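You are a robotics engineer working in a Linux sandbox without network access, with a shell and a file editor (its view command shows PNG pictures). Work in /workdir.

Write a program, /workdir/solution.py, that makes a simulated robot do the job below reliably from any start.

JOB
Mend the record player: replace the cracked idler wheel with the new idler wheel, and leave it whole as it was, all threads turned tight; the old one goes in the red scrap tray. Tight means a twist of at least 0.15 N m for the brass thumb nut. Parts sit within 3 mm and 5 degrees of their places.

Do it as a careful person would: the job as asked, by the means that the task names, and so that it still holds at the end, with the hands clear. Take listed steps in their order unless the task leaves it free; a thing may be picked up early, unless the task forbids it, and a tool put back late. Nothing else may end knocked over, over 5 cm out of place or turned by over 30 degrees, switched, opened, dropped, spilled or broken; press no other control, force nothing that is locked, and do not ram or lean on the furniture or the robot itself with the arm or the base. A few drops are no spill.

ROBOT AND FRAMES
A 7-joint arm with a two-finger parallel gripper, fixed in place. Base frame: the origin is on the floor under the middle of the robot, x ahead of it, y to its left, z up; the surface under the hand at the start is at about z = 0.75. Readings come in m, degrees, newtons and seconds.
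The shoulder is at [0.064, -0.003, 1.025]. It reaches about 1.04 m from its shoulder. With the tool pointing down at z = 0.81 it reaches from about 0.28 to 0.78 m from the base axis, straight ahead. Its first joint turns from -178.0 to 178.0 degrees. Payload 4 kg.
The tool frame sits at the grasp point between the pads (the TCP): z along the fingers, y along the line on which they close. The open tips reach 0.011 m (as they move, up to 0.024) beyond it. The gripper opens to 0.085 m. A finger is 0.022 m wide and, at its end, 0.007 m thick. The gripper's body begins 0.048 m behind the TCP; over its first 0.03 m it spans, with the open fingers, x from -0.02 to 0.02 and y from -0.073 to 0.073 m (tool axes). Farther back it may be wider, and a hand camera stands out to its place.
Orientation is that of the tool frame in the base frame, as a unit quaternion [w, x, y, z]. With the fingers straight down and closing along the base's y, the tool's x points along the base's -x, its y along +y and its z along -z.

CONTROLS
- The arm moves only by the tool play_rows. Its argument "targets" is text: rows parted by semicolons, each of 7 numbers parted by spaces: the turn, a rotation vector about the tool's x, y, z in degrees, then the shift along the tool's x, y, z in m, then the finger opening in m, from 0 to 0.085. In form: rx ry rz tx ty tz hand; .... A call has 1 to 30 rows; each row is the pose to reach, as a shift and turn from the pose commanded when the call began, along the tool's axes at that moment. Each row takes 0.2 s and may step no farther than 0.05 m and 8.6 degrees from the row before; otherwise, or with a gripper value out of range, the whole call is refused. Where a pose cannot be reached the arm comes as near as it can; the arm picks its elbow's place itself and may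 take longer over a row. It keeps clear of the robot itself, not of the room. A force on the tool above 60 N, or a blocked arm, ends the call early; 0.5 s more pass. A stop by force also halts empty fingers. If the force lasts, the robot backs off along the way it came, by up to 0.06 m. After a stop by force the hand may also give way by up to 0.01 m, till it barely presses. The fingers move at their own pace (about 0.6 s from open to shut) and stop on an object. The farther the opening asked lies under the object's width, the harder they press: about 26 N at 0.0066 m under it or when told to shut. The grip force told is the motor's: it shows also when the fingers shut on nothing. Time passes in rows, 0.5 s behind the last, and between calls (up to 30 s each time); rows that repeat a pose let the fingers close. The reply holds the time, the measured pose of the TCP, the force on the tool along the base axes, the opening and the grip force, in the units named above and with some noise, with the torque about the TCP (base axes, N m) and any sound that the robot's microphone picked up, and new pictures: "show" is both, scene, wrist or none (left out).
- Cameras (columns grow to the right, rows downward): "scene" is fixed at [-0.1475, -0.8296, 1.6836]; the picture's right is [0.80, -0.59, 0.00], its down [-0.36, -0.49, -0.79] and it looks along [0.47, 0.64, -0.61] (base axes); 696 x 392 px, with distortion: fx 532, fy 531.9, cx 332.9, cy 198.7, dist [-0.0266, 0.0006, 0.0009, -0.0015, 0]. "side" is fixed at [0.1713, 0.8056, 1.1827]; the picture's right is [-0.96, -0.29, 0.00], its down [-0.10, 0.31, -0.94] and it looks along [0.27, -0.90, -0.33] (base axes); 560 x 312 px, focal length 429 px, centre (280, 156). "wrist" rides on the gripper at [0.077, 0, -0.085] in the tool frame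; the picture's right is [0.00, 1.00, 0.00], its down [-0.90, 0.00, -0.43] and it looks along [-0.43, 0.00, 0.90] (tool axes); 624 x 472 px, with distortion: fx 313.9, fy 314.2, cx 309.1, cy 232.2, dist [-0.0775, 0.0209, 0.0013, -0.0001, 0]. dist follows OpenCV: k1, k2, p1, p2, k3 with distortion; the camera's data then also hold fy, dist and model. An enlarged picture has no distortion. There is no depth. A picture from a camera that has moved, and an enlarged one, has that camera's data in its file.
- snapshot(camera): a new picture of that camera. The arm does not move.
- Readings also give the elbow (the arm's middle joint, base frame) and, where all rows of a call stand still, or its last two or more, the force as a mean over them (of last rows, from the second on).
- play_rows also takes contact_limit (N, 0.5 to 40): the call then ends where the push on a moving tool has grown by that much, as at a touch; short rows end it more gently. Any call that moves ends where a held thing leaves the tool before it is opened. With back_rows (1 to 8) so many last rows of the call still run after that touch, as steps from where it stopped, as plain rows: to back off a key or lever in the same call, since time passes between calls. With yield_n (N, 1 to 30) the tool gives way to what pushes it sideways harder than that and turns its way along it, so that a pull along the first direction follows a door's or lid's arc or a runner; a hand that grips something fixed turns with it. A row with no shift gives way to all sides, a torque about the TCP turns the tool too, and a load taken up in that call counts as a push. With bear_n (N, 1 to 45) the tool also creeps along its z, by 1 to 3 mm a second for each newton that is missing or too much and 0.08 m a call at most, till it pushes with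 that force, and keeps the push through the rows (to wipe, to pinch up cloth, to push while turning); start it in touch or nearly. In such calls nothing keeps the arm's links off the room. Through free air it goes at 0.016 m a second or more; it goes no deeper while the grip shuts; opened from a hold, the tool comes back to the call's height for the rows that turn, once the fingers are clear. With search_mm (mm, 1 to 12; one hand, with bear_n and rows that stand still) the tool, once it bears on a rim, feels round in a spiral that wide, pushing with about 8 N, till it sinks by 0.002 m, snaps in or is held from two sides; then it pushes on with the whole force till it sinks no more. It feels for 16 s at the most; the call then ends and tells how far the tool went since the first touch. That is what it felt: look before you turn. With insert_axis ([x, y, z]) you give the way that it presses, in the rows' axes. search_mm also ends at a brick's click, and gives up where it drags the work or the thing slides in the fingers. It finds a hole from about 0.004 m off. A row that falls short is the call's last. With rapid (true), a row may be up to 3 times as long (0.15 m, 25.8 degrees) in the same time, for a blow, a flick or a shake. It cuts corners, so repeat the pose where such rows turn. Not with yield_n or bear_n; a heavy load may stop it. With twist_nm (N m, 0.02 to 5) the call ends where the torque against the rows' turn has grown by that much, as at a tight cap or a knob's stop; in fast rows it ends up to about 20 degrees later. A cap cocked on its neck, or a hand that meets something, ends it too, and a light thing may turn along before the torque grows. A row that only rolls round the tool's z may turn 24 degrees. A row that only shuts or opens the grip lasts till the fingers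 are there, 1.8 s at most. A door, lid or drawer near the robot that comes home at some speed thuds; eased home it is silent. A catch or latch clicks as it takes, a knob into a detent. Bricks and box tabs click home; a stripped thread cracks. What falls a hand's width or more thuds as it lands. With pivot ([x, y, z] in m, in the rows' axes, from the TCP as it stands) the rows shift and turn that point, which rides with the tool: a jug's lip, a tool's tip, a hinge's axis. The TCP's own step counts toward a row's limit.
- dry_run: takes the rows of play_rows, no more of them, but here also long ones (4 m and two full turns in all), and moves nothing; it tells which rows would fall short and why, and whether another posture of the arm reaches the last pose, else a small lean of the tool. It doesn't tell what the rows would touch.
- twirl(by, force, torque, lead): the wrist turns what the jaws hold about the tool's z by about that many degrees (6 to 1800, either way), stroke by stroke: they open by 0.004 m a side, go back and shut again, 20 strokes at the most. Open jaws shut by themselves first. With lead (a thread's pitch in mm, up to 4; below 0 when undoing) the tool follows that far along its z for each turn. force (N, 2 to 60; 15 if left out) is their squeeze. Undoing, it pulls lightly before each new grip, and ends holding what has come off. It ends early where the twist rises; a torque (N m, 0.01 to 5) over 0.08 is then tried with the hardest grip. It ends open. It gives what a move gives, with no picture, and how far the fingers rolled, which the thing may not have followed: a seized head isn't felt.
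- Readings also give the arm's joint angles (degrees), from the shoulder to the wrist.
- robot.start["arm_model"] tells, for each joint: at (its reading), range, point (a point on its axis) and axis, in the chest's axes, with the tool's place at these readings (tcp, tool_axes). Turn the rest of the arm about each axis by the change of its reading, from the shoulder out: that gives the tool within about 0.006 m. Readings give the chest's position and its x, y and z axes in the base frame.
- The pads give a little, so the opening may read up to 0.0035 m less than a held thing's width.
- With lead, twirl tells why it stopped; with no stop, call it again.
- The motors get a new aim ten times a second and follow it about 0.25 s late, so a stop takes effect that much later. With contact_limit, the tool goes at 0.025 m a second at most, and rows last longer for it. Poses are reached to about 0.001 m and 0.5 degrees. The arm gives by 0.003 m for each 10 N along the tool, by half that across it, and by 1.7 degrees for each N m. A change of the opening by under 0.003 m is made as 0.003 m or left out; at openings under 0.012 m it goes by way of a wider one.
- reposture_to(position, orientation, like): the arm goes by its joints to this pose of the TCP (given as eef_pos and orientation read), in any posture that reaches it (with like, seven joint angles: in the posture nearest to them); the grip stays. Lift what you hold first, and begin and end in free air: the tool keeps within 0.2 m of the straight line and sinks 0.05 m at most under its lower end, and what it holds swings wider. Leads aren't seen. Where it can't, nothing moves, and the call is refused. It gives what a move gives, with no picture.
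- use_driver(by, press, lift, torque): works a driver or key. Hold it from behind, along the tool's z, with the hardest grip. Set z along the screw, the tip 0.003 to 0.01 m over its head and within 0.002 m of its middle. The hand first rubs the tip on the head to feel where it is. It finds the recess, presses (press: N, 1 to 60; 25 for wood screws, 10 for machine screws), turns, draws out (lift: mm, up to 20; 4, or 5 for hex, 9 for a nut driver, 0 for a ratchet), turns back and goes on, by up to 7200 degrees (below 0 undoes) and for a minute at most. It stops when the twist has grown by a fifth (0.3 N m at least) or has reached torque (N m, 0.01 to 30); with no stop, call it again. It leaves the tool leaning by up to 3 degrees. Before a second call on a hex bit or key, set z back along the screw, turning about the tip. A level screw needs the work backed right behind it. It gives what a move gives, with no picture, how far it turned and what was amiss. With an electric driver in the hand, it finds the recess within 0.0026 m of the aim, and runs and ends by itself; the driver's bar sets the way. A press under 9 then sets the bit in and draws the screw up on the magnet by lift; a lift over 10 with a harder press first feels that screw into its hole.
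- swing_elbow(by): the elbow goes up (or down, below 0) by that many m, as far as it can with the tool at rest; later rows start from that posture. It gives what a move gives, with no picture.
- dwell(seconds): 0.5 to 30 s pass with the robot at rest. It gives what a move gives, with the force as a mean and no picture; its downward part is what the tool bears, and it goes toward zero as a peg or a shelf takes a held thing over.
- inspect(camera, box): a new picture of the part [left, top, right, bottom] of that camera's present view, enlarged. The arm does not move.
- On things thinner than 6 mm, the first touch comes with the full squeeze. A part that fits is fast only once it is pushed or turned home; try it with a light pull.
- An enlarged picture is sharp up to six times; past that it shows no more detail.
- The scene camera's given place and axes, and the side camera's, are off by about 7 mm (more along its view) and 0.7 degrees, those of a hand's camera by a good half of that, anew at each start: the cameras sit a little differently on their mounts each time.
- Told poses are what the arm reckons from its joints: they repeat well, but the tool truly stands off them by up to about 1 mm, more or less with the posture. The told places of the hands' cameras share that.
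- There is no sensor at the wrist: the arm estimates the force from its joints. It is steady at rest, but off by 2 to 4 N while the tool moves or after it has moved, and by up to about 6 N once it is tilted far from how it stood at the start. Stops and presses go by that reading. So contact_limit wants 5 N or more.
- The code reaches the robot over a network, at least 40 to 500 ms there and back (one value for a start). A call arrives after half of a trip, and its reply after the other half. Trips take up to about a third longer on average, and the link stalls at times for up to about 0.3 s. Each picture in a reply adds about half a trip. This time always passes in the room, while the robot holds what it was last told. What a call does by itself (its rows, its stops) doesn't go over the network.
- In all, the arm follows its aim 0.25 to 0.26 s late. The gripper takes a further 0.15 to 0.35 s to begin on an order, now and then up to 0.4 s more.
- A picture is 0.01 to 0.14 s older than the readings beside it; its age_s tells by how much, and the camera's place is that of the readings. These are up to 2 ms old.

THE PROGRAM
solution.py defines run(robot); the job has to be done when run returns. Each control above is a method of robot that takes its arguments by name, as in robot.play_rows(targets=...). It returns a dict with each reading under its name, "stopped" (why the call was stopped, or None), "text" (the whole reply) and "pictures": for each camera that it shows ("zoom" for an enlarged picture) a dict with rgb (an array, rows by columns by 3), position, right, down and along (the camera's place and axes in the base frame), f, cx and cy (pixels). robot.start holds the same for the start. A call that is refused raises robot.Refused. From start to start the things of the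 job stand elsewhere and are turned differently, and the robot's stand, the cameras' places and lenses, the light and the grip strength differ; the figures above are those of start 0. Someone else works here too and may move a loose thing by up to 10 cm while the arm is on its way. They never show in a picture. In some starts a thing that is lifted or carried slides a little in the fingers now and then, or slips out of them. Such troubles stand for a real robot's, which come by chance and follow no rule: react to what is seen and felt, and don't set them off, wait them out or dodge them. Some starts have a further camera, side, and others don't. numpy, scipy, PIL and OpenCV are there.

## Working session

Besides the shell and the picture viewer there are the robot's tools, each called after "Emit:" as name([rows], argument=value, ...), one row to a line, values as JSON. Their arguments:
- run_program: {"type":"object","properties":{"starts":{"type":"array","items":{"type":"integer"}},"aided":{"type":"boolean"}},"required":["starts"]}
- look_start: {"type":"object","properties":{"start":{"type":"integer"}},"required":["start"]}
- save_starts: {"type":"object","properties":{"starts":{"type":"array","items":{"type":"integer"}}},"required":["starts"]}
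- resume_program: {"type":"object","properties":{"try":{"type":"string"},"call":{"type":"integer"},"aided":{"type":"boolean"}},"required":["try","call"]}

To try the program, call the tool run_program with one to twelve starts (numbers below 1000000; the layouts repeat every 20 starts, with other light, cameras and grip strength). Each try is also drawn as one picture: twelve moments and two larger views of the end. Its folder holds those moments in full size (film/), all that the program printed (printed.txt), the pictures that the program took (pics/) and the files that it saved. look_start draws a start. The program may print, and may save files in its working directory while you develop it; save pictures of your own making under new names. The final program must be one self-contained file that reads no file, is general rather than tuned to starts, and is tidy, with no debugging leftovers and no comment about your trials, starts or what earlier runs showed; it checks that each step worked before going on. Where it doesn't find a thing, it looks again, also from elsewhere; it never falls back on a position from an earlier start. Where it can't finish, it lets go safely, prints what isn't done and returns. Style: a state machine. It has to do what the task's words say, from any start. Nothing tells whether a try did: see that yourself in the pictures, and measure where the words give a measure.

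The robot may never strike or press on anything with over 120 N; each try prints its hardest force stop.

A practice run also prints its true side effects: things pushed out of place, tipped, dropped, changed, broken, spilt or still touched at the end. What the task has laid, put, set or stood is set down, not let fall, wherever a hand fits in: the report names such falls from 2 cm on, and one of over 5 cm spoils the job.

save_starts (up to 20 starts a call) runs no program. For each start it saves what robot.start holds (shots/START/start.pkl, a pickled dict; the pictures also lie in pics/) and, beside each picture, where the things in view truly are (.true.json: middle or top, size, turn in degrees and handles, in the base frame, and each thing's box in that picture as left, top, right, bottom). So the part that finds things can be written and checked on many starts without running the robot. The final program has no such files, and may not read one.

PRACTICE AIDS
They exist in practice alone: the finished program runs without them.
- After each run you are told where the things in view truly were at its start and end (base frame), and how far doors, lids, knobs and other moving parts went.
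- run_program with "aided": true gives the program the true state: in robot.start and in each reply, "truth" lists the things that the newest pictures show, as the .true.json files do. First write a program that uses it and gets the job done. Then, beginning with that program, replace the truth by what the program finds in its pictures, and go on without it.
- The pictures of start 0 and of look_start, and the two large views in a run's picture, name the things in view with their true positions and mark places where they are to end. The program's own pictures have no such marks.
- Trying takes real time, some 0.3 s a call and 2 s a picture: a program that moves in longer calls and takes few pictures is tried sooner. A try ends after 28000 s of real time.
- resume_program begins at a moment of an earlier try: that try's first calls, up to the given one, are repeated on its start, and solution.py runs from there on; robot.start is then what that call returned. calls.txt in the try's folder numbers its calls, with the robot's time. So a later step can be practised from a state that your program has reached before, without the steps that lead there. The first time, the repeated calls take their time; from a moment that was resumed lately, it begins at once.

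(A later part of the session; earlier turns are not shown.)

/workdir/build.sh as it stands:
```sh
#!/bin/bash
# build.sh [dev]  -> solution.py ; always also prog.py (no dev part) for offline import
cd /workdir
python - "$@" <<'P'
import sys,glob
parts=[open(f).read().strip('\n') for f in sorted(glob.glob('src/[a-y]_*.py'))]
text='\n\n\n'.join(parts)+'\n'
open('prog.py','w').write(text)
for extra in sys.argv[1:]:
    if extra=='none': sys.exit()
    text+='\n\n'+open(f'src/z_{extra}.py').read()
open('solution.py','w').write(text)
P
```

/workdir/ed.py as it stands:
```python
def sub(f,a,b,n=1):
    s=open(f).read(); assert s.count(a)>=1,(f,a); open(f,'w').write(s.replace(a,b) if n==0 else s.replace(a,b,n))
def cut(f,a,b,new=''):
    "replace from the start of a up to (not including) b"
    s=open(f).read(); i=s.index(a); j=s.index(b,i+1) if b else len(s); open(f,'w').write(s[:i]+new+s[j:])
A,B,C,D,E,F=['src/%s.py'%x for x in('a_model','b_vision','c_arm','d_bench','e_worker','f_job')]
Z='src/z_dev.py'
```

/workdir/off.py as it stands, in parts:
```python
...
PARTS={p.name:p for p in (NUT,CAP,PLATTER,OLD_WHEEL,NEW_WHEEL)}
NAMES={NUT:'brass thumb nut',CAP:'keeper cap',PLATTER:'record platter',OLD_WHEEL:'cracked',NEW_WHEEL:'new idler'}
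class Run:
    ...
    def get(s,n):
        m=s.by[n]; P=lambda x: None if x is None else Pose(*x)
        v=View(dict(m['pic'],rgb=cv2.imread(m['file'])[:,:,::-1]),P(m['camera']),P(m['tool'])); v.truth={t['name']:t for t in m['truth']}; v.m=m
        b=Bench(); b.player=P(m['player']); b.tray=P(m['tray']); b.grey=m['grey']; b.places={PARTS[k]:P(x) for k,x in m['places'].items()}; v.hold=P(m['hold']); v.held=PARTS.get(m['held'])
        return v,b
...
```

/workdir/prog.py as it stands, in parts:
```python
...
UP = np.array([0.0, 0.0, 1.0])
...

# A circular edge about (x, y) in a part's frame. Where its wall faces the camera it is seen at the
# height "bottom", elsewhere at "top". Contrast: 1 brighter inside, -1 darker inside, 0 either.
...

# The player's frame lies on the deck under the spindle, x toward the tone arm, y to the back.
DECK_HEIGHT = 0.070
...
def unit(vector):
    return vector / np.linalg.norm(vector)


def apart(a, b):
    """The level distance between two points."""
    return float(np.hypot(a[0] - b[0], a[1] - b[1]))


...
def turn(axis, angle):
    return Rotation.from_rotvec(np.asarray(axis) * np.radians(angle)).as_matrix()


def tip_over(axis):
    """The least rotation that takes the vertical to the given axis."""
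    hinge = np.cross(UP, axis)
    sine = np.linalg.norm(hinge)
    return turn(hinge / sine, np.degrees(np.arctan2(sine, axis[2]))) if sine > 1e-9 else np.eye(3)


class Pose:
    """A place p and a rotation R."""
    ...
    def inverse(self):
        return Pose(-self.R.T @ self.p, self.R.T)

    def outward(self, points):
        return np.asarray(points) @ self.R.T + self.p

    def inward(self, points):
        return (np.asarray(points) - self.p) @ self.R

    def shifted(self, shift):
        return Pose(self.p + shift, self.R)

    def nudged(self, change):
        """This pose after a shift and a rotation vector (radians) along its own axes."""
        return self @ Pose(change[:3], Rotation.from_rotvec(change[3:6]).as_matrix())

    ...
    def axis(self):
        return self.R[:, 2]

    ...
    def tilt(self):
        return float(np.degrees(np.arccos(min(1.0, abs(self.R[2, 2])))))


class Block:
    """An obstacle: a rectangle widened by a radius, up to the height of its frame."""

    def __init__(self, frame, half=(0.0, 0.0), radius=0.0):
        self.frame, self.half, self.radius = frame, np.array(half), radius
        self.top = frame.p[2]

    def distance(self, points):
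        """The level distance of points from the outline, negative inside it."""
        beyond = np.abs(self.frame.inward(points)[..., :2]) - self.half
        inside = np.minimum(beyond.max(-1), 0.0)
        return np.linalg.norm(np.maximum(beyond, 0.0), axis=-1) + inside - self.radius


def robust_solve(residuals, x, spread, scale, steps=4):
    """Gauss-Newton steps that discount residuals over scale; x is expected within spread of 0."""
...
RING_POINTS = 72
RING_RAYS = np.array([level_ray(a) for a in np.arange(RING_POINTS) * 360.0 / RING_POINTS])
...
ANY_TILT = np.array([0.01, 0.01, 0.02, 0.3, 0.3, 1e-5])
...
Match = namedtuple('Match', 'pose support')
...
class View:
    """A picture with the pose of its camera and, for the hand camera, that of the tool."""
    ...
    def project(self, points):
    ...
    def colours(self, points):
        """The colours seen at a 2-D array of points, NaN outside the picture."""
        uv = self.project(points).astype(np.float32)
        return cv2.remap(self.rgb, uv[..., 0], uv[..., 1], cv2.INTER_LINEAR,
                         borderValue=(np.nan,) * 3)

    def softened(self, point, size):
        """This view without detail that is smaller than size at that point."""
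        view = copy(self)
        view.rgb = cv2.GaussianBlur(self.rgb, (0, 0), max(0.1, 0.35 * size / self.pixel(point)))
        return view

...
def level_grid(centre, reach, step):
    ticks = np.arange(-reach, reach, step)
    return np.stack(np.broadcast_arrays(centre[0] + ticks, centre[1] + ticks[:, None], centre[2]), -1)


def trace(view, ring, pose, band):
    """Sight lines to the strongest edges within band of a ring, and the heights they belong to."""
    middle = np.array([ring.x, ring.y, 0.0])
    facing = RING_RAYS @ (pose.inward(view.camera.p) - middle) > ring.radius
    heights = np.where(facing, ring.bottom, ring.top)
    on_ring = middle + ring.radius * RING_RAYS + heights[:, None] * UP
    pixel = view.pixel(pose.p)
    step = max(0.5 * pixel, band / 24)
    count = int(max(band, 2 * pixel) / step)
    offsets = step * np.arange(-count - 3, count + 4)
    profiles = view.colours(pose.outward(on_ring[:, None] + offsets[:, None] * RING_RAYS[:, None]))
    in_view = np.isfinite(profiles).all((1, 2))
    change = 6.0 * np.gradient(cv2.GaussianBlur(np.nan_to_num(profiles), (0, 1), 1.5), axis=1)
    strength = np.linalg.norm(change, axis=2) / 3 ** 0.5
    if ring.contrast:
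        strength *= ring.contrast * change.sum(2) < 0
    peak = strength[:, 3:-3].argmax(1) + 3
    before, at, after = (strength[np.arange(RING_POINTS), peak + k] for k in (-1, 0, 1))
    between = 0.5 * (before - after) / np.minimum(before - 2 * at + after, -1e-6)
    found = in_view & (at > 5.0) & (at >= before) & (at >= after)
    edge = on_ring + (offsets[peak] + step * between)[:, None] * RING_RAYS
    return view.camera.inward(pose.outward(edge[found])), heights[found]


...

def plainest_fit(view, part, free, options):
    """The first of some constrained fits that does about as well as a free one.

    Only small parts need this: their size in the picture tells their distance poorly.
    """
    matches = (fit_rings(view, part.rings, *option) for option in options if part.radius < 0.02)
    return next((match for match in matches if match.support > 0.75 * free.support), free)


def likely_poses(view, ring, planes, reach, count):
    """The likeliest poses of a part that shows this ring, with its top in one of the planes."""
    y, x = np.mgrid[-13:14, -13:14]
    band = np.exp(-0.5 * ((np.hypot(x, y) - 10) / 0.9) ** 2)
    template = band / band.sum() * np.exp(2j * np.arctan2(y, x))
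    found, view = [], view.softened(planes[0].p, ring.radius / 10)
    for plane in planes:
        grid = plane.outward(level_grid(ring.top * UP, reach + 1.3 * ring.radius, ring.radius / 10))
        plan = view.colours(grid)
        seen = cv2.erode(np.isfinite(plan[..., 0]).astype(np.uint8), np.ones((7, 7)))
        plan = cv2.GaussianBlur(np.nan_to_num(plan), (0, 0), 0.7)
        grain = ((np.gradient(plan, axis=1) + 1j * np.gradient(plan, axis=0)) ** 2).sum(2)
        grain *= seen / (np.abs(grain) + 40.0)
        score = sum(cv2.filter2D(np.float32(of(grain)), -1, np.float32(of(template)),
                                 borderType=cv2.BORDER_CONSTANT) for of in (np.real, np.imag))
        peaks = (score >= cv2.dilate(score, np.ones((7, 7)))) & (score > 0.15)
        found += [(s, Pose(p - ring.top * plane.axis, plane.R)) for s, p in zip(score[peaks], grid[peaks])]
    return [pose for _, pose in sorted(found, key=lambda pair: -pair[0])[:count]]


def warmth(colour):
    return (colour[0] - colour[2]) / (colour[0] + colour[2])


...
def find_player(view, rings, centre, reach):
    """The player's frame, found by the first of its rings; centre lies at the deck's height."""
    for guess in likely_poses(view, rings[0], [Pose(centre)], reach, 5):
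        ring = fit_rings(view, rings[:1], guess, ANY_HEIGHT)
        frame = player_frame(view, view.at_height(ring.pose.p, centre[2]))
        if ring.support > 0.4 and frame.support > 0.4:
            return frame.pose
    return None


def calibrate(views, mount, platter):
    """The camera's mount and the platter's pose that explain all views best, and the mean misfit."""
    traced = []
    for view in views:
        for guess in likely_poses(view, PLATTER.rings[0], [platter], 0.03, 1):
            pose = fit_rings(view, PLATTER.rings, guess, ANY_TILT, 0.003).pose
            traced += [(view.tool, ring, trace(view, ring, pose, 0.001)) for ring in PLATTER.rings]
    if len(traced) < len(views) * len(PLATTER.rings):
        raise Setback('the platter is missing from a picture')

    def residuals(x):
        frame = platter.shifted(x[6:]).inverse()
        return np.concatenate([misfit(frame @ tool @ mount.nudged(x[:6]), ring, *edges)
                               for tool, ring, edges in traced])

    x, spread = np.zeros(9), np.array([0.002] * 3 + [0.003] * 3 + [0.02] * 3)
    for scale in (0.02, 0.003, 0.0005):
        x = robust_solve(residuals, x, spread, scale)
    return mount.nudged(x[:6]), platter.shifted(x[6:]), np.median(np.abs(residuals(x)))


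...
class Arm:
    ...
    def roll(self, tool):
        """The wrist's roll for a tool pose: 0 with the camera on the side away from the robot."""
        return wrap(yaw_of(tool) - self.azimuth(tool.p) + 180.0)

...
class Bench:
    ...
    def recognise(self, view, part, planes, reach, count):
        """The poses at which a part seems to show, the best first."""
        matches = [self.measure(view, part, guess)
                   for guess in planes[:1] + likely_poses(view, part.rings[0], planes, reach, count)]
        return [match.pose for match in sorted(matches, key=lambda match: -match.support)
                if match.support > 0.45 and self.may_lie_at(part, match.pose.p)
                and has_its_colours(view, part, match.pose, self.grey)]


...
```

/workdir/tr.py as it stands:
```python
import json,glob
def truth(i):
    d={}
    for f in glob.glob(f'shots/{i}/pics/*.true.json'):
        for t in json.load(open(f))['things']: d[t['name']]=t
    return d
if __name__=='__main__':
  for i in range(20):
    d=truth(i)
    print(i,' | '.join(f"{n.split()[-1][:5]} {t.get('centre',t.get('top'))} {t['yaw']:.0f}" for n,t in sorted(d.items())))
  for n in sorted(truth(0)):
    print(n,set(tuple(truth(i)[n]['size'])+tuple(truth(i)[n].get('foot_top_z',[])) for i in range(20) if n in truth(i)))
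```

View /workdir/v/a.png

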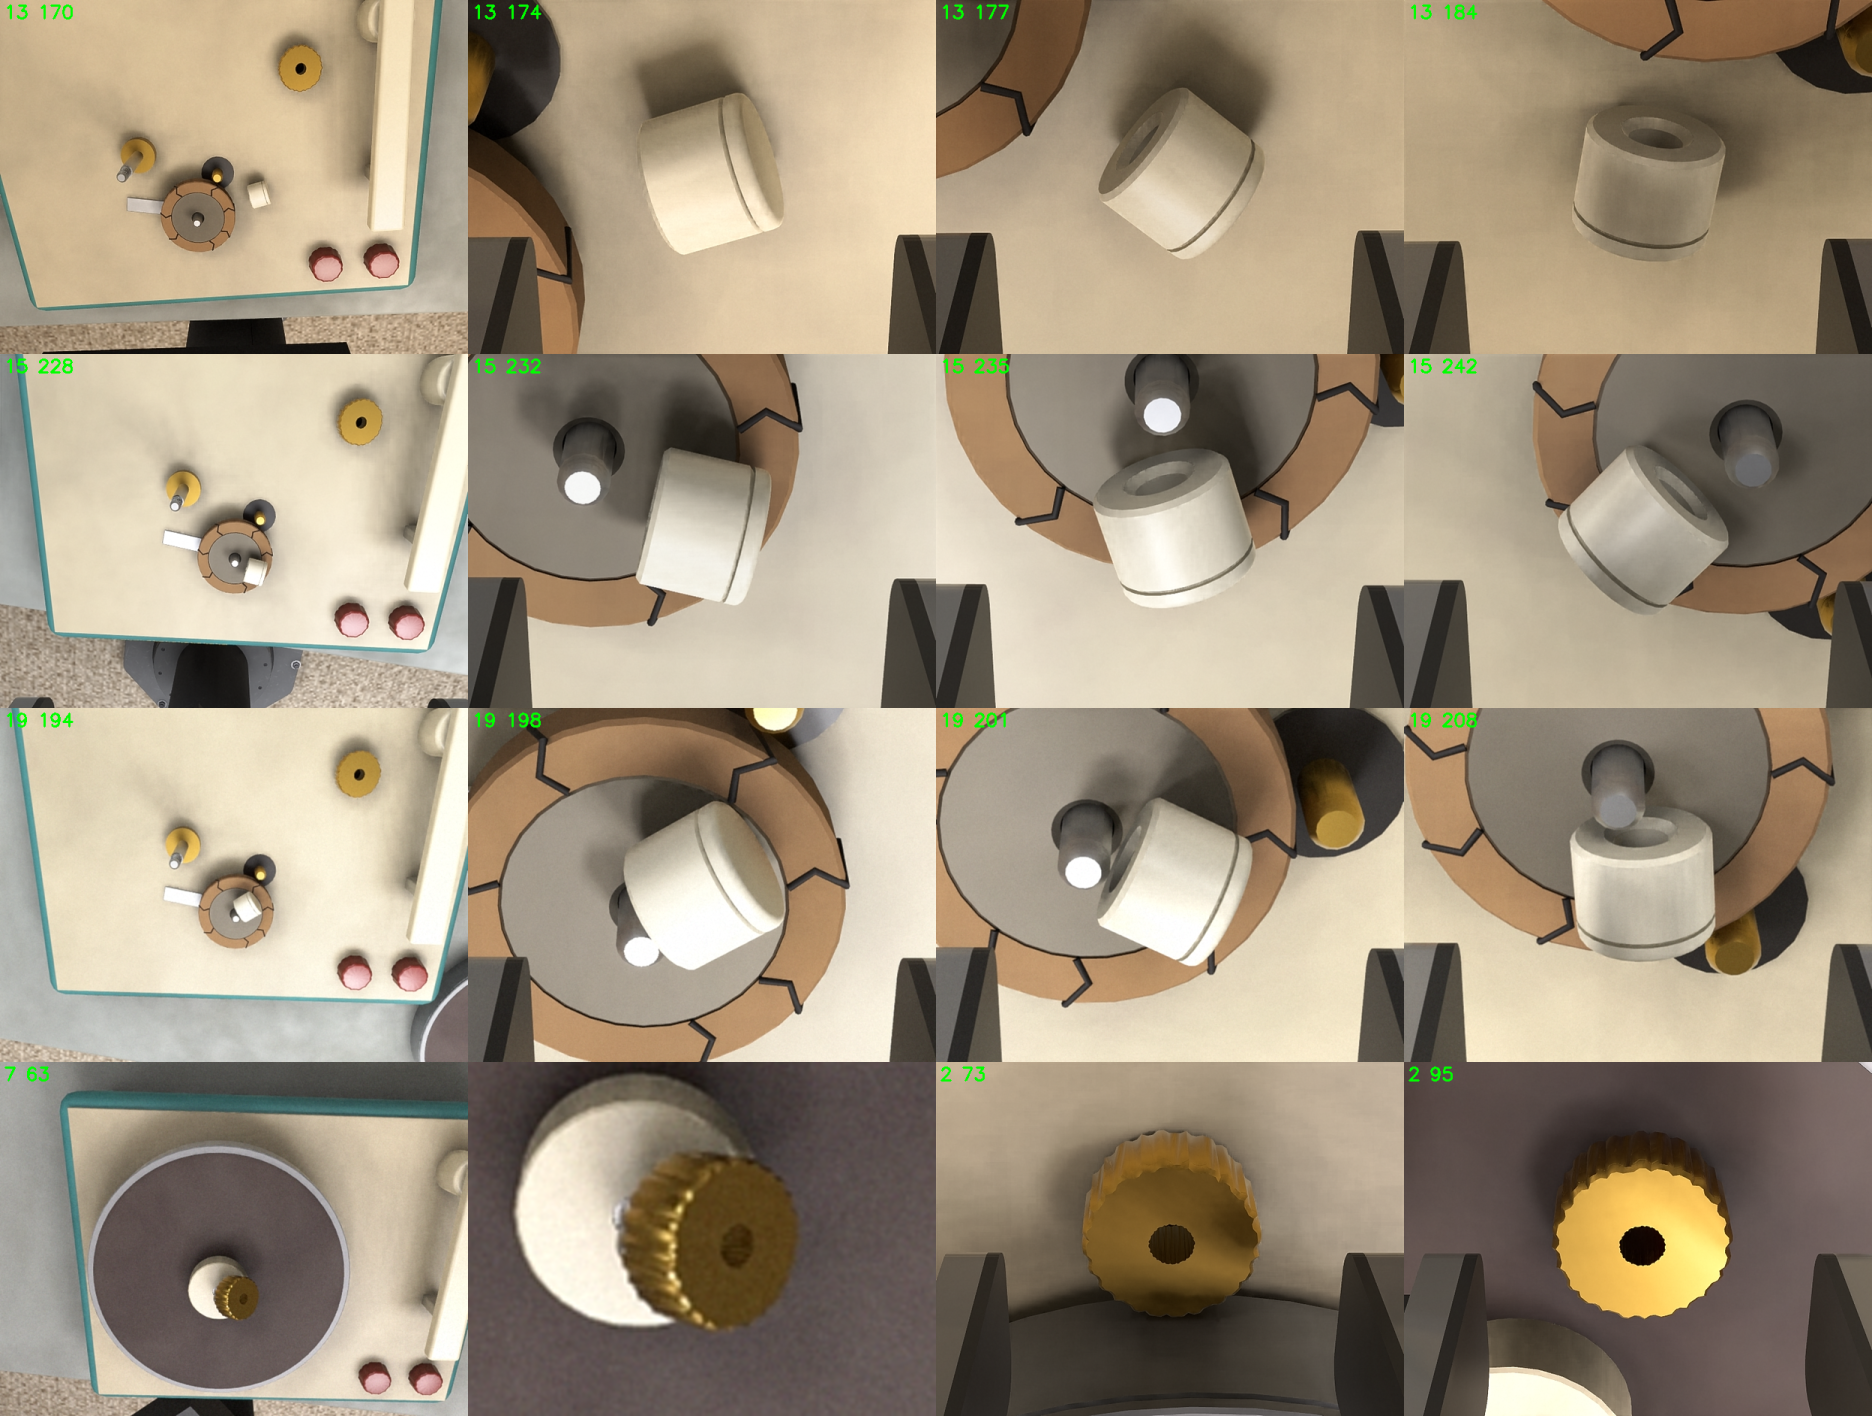

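```bash
cd /workdir && ./build.sh none && cp prog.py old.py && cp -r src src_v1 && python - <<'E'
from ed import *
cut(A,'# A circular edge about','# The player\'s frame','''# The outline of a cylinder about (x, y) in a part's frame, or a circular edge if its top is its
# bottom. Contrast: 1 brighter inside, -1 darker inside, 0 either.
Ring = namedtuple('Ring', 'radius top bottom contrast x y', defaults=(0.0, 0.0))

# A round part, with its origin in the middle of its top. It is gripped across "width" with the
# fingertips "depth" under its top. A hand that leans toward the robot reaches farther and keeps its
# camera off the leaflet behind the player. A part that can topple has the rings of its underside.
Part = namedtuple('Part', 'name rings radius height width depth opening lean underside', defaults=(0, None))

NUT_BODY = (Ring(0.0122, 0, 0, 0), Ring(0.0125, -0.001, -0.012, 0))
CAP_BODY = (Ring(0.0078, -0.0004, -0.0004, 0), Ring(0.0079, -0.0004, -0.0122, 0))
NUT = Part('thumb nut', (*NUT_BODY, Ring(0.0032, 0, 0, 0)), 0.013, 0.012, 0.026, 0.010, 0.042,
           underside=(*NUT_BODY, Ring(0.0041, 0, 0, 0)))
CAP = Part('keeper cap', CAP_BODY, 0.008, 0.0125, 0.016, 0.010, 0.034,
           underside=(*CAP_BODY, Ring(0.0037, 0, 0, 0)))
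PLATTER = Part('platter', (Ring(0.0807, -0.014, -0.014, -1), Ring(0.0189, -0.0008, -0.014, 1)),
               0.085, 0.042, 0.038, 0.012, 0.058)
OLD_WHEEL = Part('cracked idler wheel', (Ring(0.0175, 0, 0, 0), Ring(0.0249, -0.0007, -0.0085, 0)),
                 0.025, 0.009, 0.050, 0.008, 0.066, lean=8)
NEW_WHEEL = Part('new idler wheel', (Ring(0.0175, 0, 0, 1), Ring(0.0249, -0.0007, -0.0085, 0)),
                 0.025, 0.009, 0.050, 0.008, 0.066, lean=8)

''')
sub(A,'''    return turn(hinge / sine, np.degrees(np.arctan2(sine, axis[2]))) if sine > 1e-9 else np.eye(3)''',
'''    return turn(hinge / sine if sine > 1e-9 else (1, 0, 0), np.degrees(np.arctan2(sine, axis[2])))''')
sub(A,'''np.arccos(min(1.0, abs(self.R[2, 2])))''','''np.arccos(np.clip(self.R[2, 2], -1, 1))''')
sub(A,'''class Block:''','''def flipped(part, pose):
    """The pose with the part's two faces exchanged."""
    return pose @ Pose(-part.height * UP, turn((1, 0, 0), 180))


def middle_of(part, pose):
    return pose.outward(-0.5 * part.height * UP)


class Block:''')
cut(B,'def trace(','def plainest_fit','''def outline(ring, eye):
    """Points on a ring as an eye above it sees it, and the directions across it, in its part's frame."""
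    middle = np.array([ring.x, ring.y, 0.0])
    facing = RING_RAYS @ (eye - middle) > ring.radius
    corners = middle + ring.radius * RING_RAYS + np.where(facing, ring.bottom, ring.top)[:, None] * UP
    corners = np.vstack([corners, corners[:1]])
    seen = np.diff(corners, axis=0, prepend=corners[:1]) @ skew(unit(eye - middle))
    along = np.cumsum(np.linalg.norm(seen, axis=1))
    marks = np.linspace(0, along[-1], RING_POINTS, endpoint=False)
    points = np.stack([np.interp(marks, along, column) for column in corners.T], 1)
    return points, unit(np.cross(np.roll(points, -1, 0) - np.roll(points, 1, 0), eye - points))


def trace(view, ring, pose, band):
    """Points of a ring, each with the plane of sight through the strongest edge within band of it."""
    eye = pose.inward(view.camera.p)
    points, across = outline(ring, eye)
    pixel = view.pixel(pose.p)
    step = max(0.5 * pixel, band / 24)
    count = int(max(band, 2 * pixel) / step)
    offsets = step * np.arange(-count - 3, count + 4)
    profiles = view.colours(pose.outward(points[:, None] + offsets[:, None] * across[:, None]))
    in_view = np.isfinite(profiles).all((1, 2))
    change = 6.0 * np.gradient(cv2.GaussianBlur(np.nan_to_num(profiles), (0, 1), 1.5), axis=1)
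    strength = np.linalg.norm(change, axis=2) / 3 ** 0.5
    if ring.contrast:
        strength *= ring.contrast * change.sum(2) < 0
    peak = strength[:, 3:-3].argmax(1) + 3
    before, at, after = (strength[np.arange(RING_POINTS), peak + k] for k in (-1, 0, 1))
    between = 0.5 * (before - after) / np.minimum(before - 2 * at + after, -1e-6)
    found = in_view & (at > 5.0) & (at >= before) & (at >= after)
    sights = unit(points + (offsets[peak] + step * between)[:, None] * across - eye)
    normals = across - sights * np.sum(across * sights, 1, keepdims=True)
    return points[found], normals[found] @ pose.R.T @ view.camera.R


def misfit(camera, points, normals):
    """How far points lie off their traced edges, for a camera pose in the part's frame."""
    return np.sum(camera.inward(points) * normals, 1)


def support(view, rings, pose):
    """The share of the rings that shows as an edge where this pose puts it."""
    camera, pixel = pose.inverse() @ view.camera, view.pixel(pose.p)
    tolerance = max(0.0004, 0.6 * pixel)
    errors = [misfit(camera, *trace(view, ring, pose, 2.5 * tolerance)) for ring in rings]
    return np.mean([np.sum(np.abs(e) < tolerance) for e in errors]) / RING_POINTS


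def fit_rings(view, rings, guess, spread, slack=0.002):
    """Lays a part's rings onto the edges within about slack of a guessed pose."""
    change = np.zeros(6)
    for share in (1.0, 0.6, 0.3, 0.15):
        pose = guess.nudged(change)
        bands = [max(0.0007, min(share * slack * (1 + 25 * ring.radius), 0.5 * ring.radius))
                 for ring in rings]
        edges = [trace(view, ring, pose, band) for ring, band in zip(rings, bands)]
        points, normals = (np.concatenate(column) for column in zip(*edges))
        change = robust_solve(lambda x: misfit(guess.nudged(x).inverse() @ view.camera, points, normals),
                              change, spread, 0.5 * max(max(bands), view.pixel(pose.p)))
    pose = guess.nudged(change)
    return Match(pose, support(view, rings, pose))


''')
sub(B,"@ skew(unit(eye - middle))","")
sub(B,"seen = np.diff(corners, axis=0, prepend=corners[:1]) ","seen = np.cross(np.diff(corners, axis=0, prepend=corners[:1]), unit(eye - middle))")
sub(A,"    return vector / np.linalg.norm(vector)","    return vector / np.linalg.norm(vector, axis=-1, keepdims=True)")
sub(B,"[(view.tool, ring, trace(view, ring, pose, 0.001)) for ring in PLATTER.rings]","[(view.tool, trace(view, ring, pose, 0.001)) for ring in PLATTER.rings]")
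sub(B,'''misfit(frame @ tool @ mount.nudged(x[:6]), ring, *edges)
                               for tool, ring, edges in traced])''','''misfit(frame @ tool @ mount.nudged(x[:6]), *edges) for tool, edges in traced])''')
cut(B,'def likely_poses','def warmth','''def edge_template(rings, pose, plane, eye, step):
    """The rings' edges, cast from the eye onto a plane, as doubled angles in a complex picture."""
    points = np.array([outline(ring, pose.inward(eye))[0] for ring in rings])
    eye, sights = plane.inward(eye), (pose.outward(points) - eye) @ plane.R
    cast = (eye - sights * eye[2] / sights[..., 2:]) @ [1, 1j, 0] / step
    angles = -np.exp(2j * np.angle(np.roll(cast, -1, 1) - np.roll(cast, 1, 1))).ravel()
    x, y = (np.exp(-0.6 * (np.arange(-16, 17)[:, None] - of(cast).ravel()) ** 2) for of in (np.real, np.imag))
    return (y * angles) @ x.T / (y @ x.T).sum()


def likely_poses(view, rings, planes, reach, count, turns=(np.eye(3),)):
    """The likeliest poses of a part whose rings lie in one of the planes, turned from it in some way."""
    step, anchor = rings[0].radius / 10, 0.5 * (rings[-1].top + rings[-1].bottom) * UP
    found, view = [], view.softened(planes[0].p, step)
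    for plane in planes:
        plane = plane @ Pose(anchor)
        grid = plane.outward(level_grid(np.zeros(3), reach + 16 * step, step))
        plan = view.colours(grid)
        seen = cv2.erode(np.isfinite(plan[..., 0]).astype(np.uint8), np.ones((7, 7)))
        plan = cv2.GaussianBlur(np.nan_to_num(plan), (0, 0), 0.7)
        grain = ((np.gradient(plan, axis=1) + 1j * np.gradient(plan, axis=0)) ** 2).sum(2)
        grain *= seen / (np.abs(grain) + 40.0)
        for R in turns if seen.any() else ():
            pose = plane @ Pose(-R @ anchor, R)
            template = edge_template(rings, pose, plane, view.camera.p, step)
            score = sum(cv2.filter2D(np.float32(of(grain)), -1, np.float32(of(template)),
                                     borderType=cv2.BORDER_CONSTANT) for of in (np.real, np.imag))
            peaks = (score >= cv2.dilate(score, np.ones((7, 7)))) & (score > 0.15)
            found += [(s, p, pose.shifted(p - plane.p)) for s, p in zip(score[peaks], grid[peaks])]
    best = []
    for _, point, pose in sorted(found, key=lambda entry: -entry[0]):
        spot = view.project(point)
        if sum(apart(spot, other) * view.pixel(point) < rings[0].radius for other, _ in best) < 4:
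            best.append((spot, pose))
        if len(best) == count:
            break
    return [pose for _, pose in best]


''')
sub(B,"likely_poses(view, rings[0], [Pose(centre)]","likely_poses(view, rings[:1], [Pose(centre)]")
sub(B,"likely_poses(view, PLATTER.rings[0], ","likely_poses(view, PLATTER.rings[:1], ")
sub(D,"likely_poses(view, part.rings[0], ","likely_poses(view, part.rings[:1], ")
sub(E,"likely_poses(view, part.rings[0], ","likely_poses(view, part.rings[:1], ")
E
./build.sh none; cat > reg.py <<'E'
# regression of the fits on saved views: new against old and against the truth
from off import *
import old,sys,collections,re
def runs(*pre): return [os.path.basename(d) for p in pre for d in sorted(glob.glob(f'runs/{p}_start*'))]
def conv(v):
    o=old.View.__new__(old.View); o.__dict__.update(v.__dict__); o.camera=old.Pose(v.camera.p,v.camera.R); return o
OLD={p:getattr(old,n) for n,p in (('NUT',NUT),('CAP',CAP),('PLATTER',PLATTER),('OLD_WHEEL',OLD_WHEEL),('NEW_WHEEL',NEW_WHEEL))}
def looks(d):
    out={}
    for l in open(f'runs/{d}/log.txt'):
        m=re.match(r'\s*(\d+) +\S+ +(LOOK|HOLD) (thumb nut|keeper cap|platter|cracked idler wheel|new idler wheel)',l)
        if m: out[int(m.group(1))]=(m.group(2),PARTS[m.group(3)])
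    return out
def true(v,part):
    for n,t in v.truth.items():
        if NAMES[part] in n and 'centre' in t: return np.array(t['centre']),t['tilt']
    return None,None
if __name__=='__main__':
    rng=np.random.default_rng(0); S=collections.defaultdict(list)
    for d in runs('014'):
        r=Run(d)
        for n,(kind,part) in looks(d).items():
            if n not in r.by: continue
            v,b=r.get(n); c,tilt=true(v,part)
            if c is None or tilt>5: continue
            g=Pose(c+part.height/2*UP+rng.normal(size=3)*0.0005); spread=ANY_TILT
            m=fit_rings(v,part.rings,g,spread); o=old.fit_rings(conv(v),OLD[part].rings,old.Pose(g.p),spread)
            t=c+part.height/2*UP; s=unit(t-v.camera.p)
            S[kind,part.name].append([m.support,o.support,1e3*(m.pose.p-t)@s,1e3*(o.pose.p-t)@s,m.pose.tilt,o.pose.tilt,1e3*np.linalg.norm(np.cross(m.pose.p-o.pose.p,s))])
    for k,a in sorted(S.items()):
        a=np.array(a); print(k,len(a),'support new %.2f min %.2f old %.2f min %.2f | range new %.1f±%.1f old %.1f±%.1f | tilt new %.1f max %.1f old %.1f max %.1f | across max %.1f'%(a[:,0].mean(),a[:,0].min(),a[:,1].mean(),a[:,1].min(),a[:,2].mean(),a[:,2].std(),a[:,3].mean(),a[:,3].std(),a[:,4].mean(),a[:,4].max(),a[:,5].mean(),a[:,5].max(),a[:,6].max()))
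E
time python reg.py
```

```text
('HOLD', 'cracked idler wheel') 12 support new 0.89 min 0.85 old 0.90 min 0.85 | range new 1.3±0.5 old 1.4±0.5 | tilt new 1.0 max 1.7 old 1.1 max 1.9 | across max 0.1
('HOLD', 'keeper cap') 28 support new 0.77 min 0.52 old 0.76 min 0.35 | range new -1.9±5.8 old -1.9±5.2 | tilt new 5.6 max 13.2 old 5.6 max 15.8 | across max 2.0
('HOLD', 'new idler wheel') 12 support new 0.96 min 0.95 old 0.96 min 0.94 | range new 1.4±0.4 old 1.5±0.4 | tilt new 1.6 max 2.3 old 1.5 max 2.2 | across max 0.0
('HOLD', 'platter') 24 support new 0.80 min 0.75 old 0.84 min 0.78 | range new 0.3±0.6 old 0.3±0.6 | tilt new 0.2 max 0.4 old 0.2 max 0.5 | across max 0.0
('HOLD', 'thumb nut') 24 support new 0.91 min 0.81 old 0.87 min 0.79 | range new 0.7±0.6 old 1.0±0.6 | tilt new 1.1 max 2.3 old 1.4 max 2.5 | across max 0.1
('LOOK', 'cracked idler wheel') 24 support new 0.90 min 0.83 old 0.90 min 0.81 | range new 0.5±0.4 old 0.6±0.4 | tilt new 0.6 max 1.8 old 0.6 max 1.6 | across max 0.1
('LOOK', 'keeper cap') 51 support new 0.84 min 0.53 old 0.84 min 0.49 | range new -0.7±2.8 old -0.8±3.3 | tilt new 1.1 max 6.9 old 1.4 max 7.5 | across max 0.8
('LOOK', 'new idler wheel') 24 support new 0.98 min 0.96 old 0.98 min 0.96 | range new 0.6±0.5 old 0.7±0.5 | tilt new 0.1 max 0.3 old 0.1 max 0.3 | across max 0.0
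('LOOK', 'platter') 51 support new 0.90 min 0.74 old 0.92 min 0.76 | range new 0.3±0.4 old 0.4±0.4 | tilt new 0.1 max 0.3 old 0.1 max 0.2 | across max 0.0
('LOOK', 'thumb nut') 118 support new 0.86 min 0.78 old 0.86 min 0.70 | range new -0.1±0.7 old 0.3±0.9 | tilt new 0.8 max 1.5 old 1.0 max 2.2 | across max 0.1
real	0m14.444s
user	0m14.064s
sys	0m0.184s
```

```bash
cd /workdir; ls; wc -l src/*.py; cat build.sh; cat src/a_model.py
```

```text
anom.py
build.sh
cal.py
cal2.py
cal3.py
cal4.py
cal_0.pkl
cal_1.pkl
cal_3.pkl
cal_6.pkl
chk.py
e1.py
e2.py
e3.py
e4.py
e5.py
e6.py
e7.py
ed.py
fix0.npy
geo.py
lg.sh
lib0.py
mkres.py
mont.py
off.py
old.py
pics
prog.py
reg.py
runs
sh.py
shots
solution.py
src
src_v1
start0
t1.py
t2.py
t3.py
t4.py
t5.py
t6.py
t7.py
tr.py
v
vis0.py
  175 src/a_model.py
  308 src/b_vision.py
  214 src/c_arm.py
  132 src/d_bench.py
  271 src/e_worker.py
  210 src/f_job.py
   96 src/z_dev.py
   36 src/z_drop.py
   11 src/z_exp.py
   19 src/z_res.py
 1472 total
#!/bin/bash
# build.sh [dev]  -> solution.py ; always also prog.py (no dev part) for offline import
cd /workdir
python - "$@" <<'P'
import sys,glob
parts=[open(f).read().strip('\n') for f in sorted(glob.glob('src/[a-y]_*.py'))]
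text='\n\n\n'.join(parts)+'\n'
open('prog.py','w').write(text)
for extra in sys.argv[1:]:
    if extra=='none': sys.exit()
    text+='\n\n'+open(f'src/z_{extra}.py').read()
open('solution.py','w').write(text)
P
"""Mends the record player by replacing its cracked idler wheel.

A state machine takes off the thumb nut, the platter and the keeper cap, swaps the wheel and puts
everything back. Parts are found and measured by their circular edges in the hand camera, which is
first calibrated on the platter. Lengths are in metres, angles in degrees unless said otherwise.
"""
from collections import Counter, namedtuple
from copy import copy
from enum import Enum

import cv2
import numpy as np
from scipy.spatial.transform import Rotation

UP = np.array([0.0, 0.0, 1.0])
FINGERS_DOWN = np.diag([-1.0, 1.0, -1.0])
ROUGH_TABLE = 0.75

# ---------------------------------------------------------------------------------------------
# The things of the job
# ---------------------------------------------------------------------------------------------

# The outline of a cylinder about (x, y) in a part's frame, or a circular edge if its top is its
# bottom. Contrast: 1 brighter inside, -1 darker inside, 0 either.
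Ring = namedtuple('Ring', 'radius top bottom contrast x y', defaults=(0.0, 0.0))

# A round part, with its origin in the middle of its top. It is gripped across "width" with the
# fingertips "depth" under its top. A hand that leans toward the robot reaches farther and keeps its
# camera off the leaflet behind the player. A part that can topple has the rings of its underside.
Part = namedtuple('Part', 'name rings radius height width depth opening lean underside', defaults=(0, None))

NUT_BODY = (Ring(0.0122, 0, 0, 0), Ring(0.0125, -0.001, -0.012, 0))
CAP_BODY = (Ring(0.0078, -0.0004, -0.0004, 0), Ring(0.0079, -0.0004, -0.0122, 0))
NUT = Part('thumb nut', (*NUT_BODY, Ring(0.0032, 0, 0, 0)), 0.013, 0.012, 0.026, 0.010, 0.042,
           underside=(*NUT_BODY, Ring(0.0041, 0, 0, 0)))
CAP = Part('keeper cap', CAP_BODY, 0.008, 0.0125, 0.016, 0.010, 0.034,
           underside=(*CAP_BODY, Ring(0.0037, 0, 0, 0)))
PLATTER = Part('platter', (Ring(0.0807, -0.014, -0.014, -1), Ring(0.0189, -0.0008, -0.014, 1)),
               0.085, 0.042, 0.038, 0.012, 0.058)
OLD_WHEEL = Part('cracked idler wheel', (Ring(0.0175, 0, 0, 0), Ring(0.0249, -0.0007, -0.0085, 0)),
                 0.025, 0.009, 0.050, 0.008, 0.066, lean=8)
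NEW_WHEEL = Part('new idler wheel', (Ring(0.0175, 0, 0, 1), Ring(0.0249, -0.0007, -0.0085, 0)),
                 0.025, 0.009, 0.050, 0.008, 0.066, lean=8)

# The player's frame lies on the deck under the spindle, x toward the tone arm, y to the back.
DECK_HEIGHT = 0.070
BODY_MIDDLE, BODY_HALF = (0.045, -0.006), (0.150, 0.115)
SPINDLE, SPINDLE_TOP = (0.0, 0.0), 0.060
POST, POST_TOP = (0.0351, -0.0425), 0.024
MOTOR, MOTOR_TOP = (0.0502, -0.0166), 0.0146
KNOBS, KNOB_TOP = ((0.123, -0.086), (0.161, -0.086)), 0.014
ARM_MIDDLE, ARM_HALF, ARM_TOP = (0.158, 0.015), (0.014, 0.072), 0.046
COLLAR = Ring(0.011, 0.008, 0.0, -1)
DECK_RINGS = (COLLAR, Ring(0.011, 0.001, 0.0, -1, *MOTOR))
RESTS = {NUT: (0.106, 0.045), CAP: (0.098, -0.025), OLD_WHEEL: (-0.05, 0.04), NEW_WHEEL: (-0.05, 0.04)}

# Where each part's top lies in the player's frame when it is fitted.
SEATS = {NEW_WHEEL: (*POST, 0.0148), OLD_WHEEL: (*POST, 0.0148), CAP: (*POST, 0.0273),
         PLATTER: (*SPINDLE, 0.047), NUT: (*SPINDLE, 0.059)}
PIN_TOPS = {NEW_WHEEL: POST_TOP, OLD_WHEEL: POST_TOP, CAP: POST_TOP, PLATTER: SPINDLE_TOP, NUT: SPINDLE_TOP}
THREAD_PITCH, THREAD_LENGTH = 0.001, 0.006
TIGHTENING_TWIST = 0.3
CAP_PUSHES = (16.0, 26.0)

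TRAY_HALF, TRAY_RIM, TRAY_FLOOR = (0.065, 0.055), 0.028, 0.004


class Setback(Exception):
    """A step did not work and may be tried again."""


# ---------------------------------------------------------------------------------------------
# Geometry
# ---------------------------------------------------------------------------------------------

def wrap(angle):
    return (angle + 180.0) % 360.0 - 180.0


def unit(vector):
    return vector / np.linalg.norm(vector, axis=-1, keepdims=True)


def apart(a, b):
    """The level distance between two points."""
    return float(np.hypot(a[0] - b[0], a[1] - b[1]))


def bearing(vector):
    return float(np.degrees(np.arctan2(vector[1], vector[0])))


def level_ray(angle):
    return np.array([np.cos(np.radians(angle)), np.sin(np.radians(angle)), 0.0])


def turn(axis, angle):
    return Rotation.from_rotvec(np.asarray(axis) * np.radians(angle)).as_matrix()


def tip_over(axis):
    """The least rotation that takes the vertical to the given axis."""
    hinge = np.cross(UP, axis)
    sine = np.linalg.norm(hinge)
    return turn(hinge / sine if sine > 1e-9 else (1, 0, 0), np.degrees(np.arctan2(sine, axis[2])))


class Pose:
    """A place p and a rotation R."""

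    def __init__(self, p, R=np.eye(3)):
        self.p, self.R = np.array(p, float), R

    def __matmul__(self, other):
        return Pose(self.p + self.R @ other.p, self.R @ other.R)

    def inverse(self):
        return Pose(-self.R.T @ self.p, self.R.T)

    def outward(self, points):
        return np.asarray(points) @ self.R.T + self.p

    def inward(self, points):
        return (np.asarray(points) - self.p) @ self.R

    def shifted(self, shift):
        return Pose(self.p + shift, self.R)

    def nudged(self, change):
        """This pose after a shift and a rotation vector (radians) along its own axes."""
        return self @ Pose(change[:3], Rotation.from_rotvec(change[3:6]).as_matrix())

    @property
    def axis(self):
        return self.R[:, 2]

    @property
    def tilt(self):
        return float(np.degrees(np.arccos(np.clip(self.R[2, 2], -1, 1))))


def flipped(part, pose):
    """The pose with the part's two faces exchanged."""
    return pose @ Pose(-part.height * UP, turn((1, 0, 0), 180))


def middle_of(part, pose):
    return pose.outward(-0.5 * part.height * UP)


class Block:
    """An obstacle: a rectangle widened by a radius, up to the height of its frame."""

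    def __init__(self, frame, half=(0.0, 0.0), radius=0.0):
        self.frame, self.half, self.radius = frame, np.array(half), radius
        self.top = frame.p[2]

    def distance(self, points):
        """The level distance of points from the outline, negative inside it."""
        beyond = np.abs(self.frame.inward(points)[..., :2]) - self.half
        inside = np.minimum(beyond.max(-1), 0.0)
        return np.linalg.norm(np.maximum(beyond, 0.0), axis=-1) + inside - self.radius


def robust_solve(residuals, x, spread, scale, steps=4):
    """Gauss-Newton steps that discount residuals over scale; x is expected within spread of 0."""
    for _ in range(steps):
        r = residuals(x)
        jacobian = np.stack([(residuals(x + d) - r) / 1e-6 for d in 1e-6 * np.eye(len(x))], 1)
        weight = (0.0007 * (1.0 + (r / scale) ** 2)) ** -2.0
        normal = jacobian.T @ (weight[:, None] * jacobian) + np.diag(spread ** -2.0)
        x = x - np.linalg.solve(normal, jacobian.T @ (weight * r) + x / spread ** 2)
    return x
```

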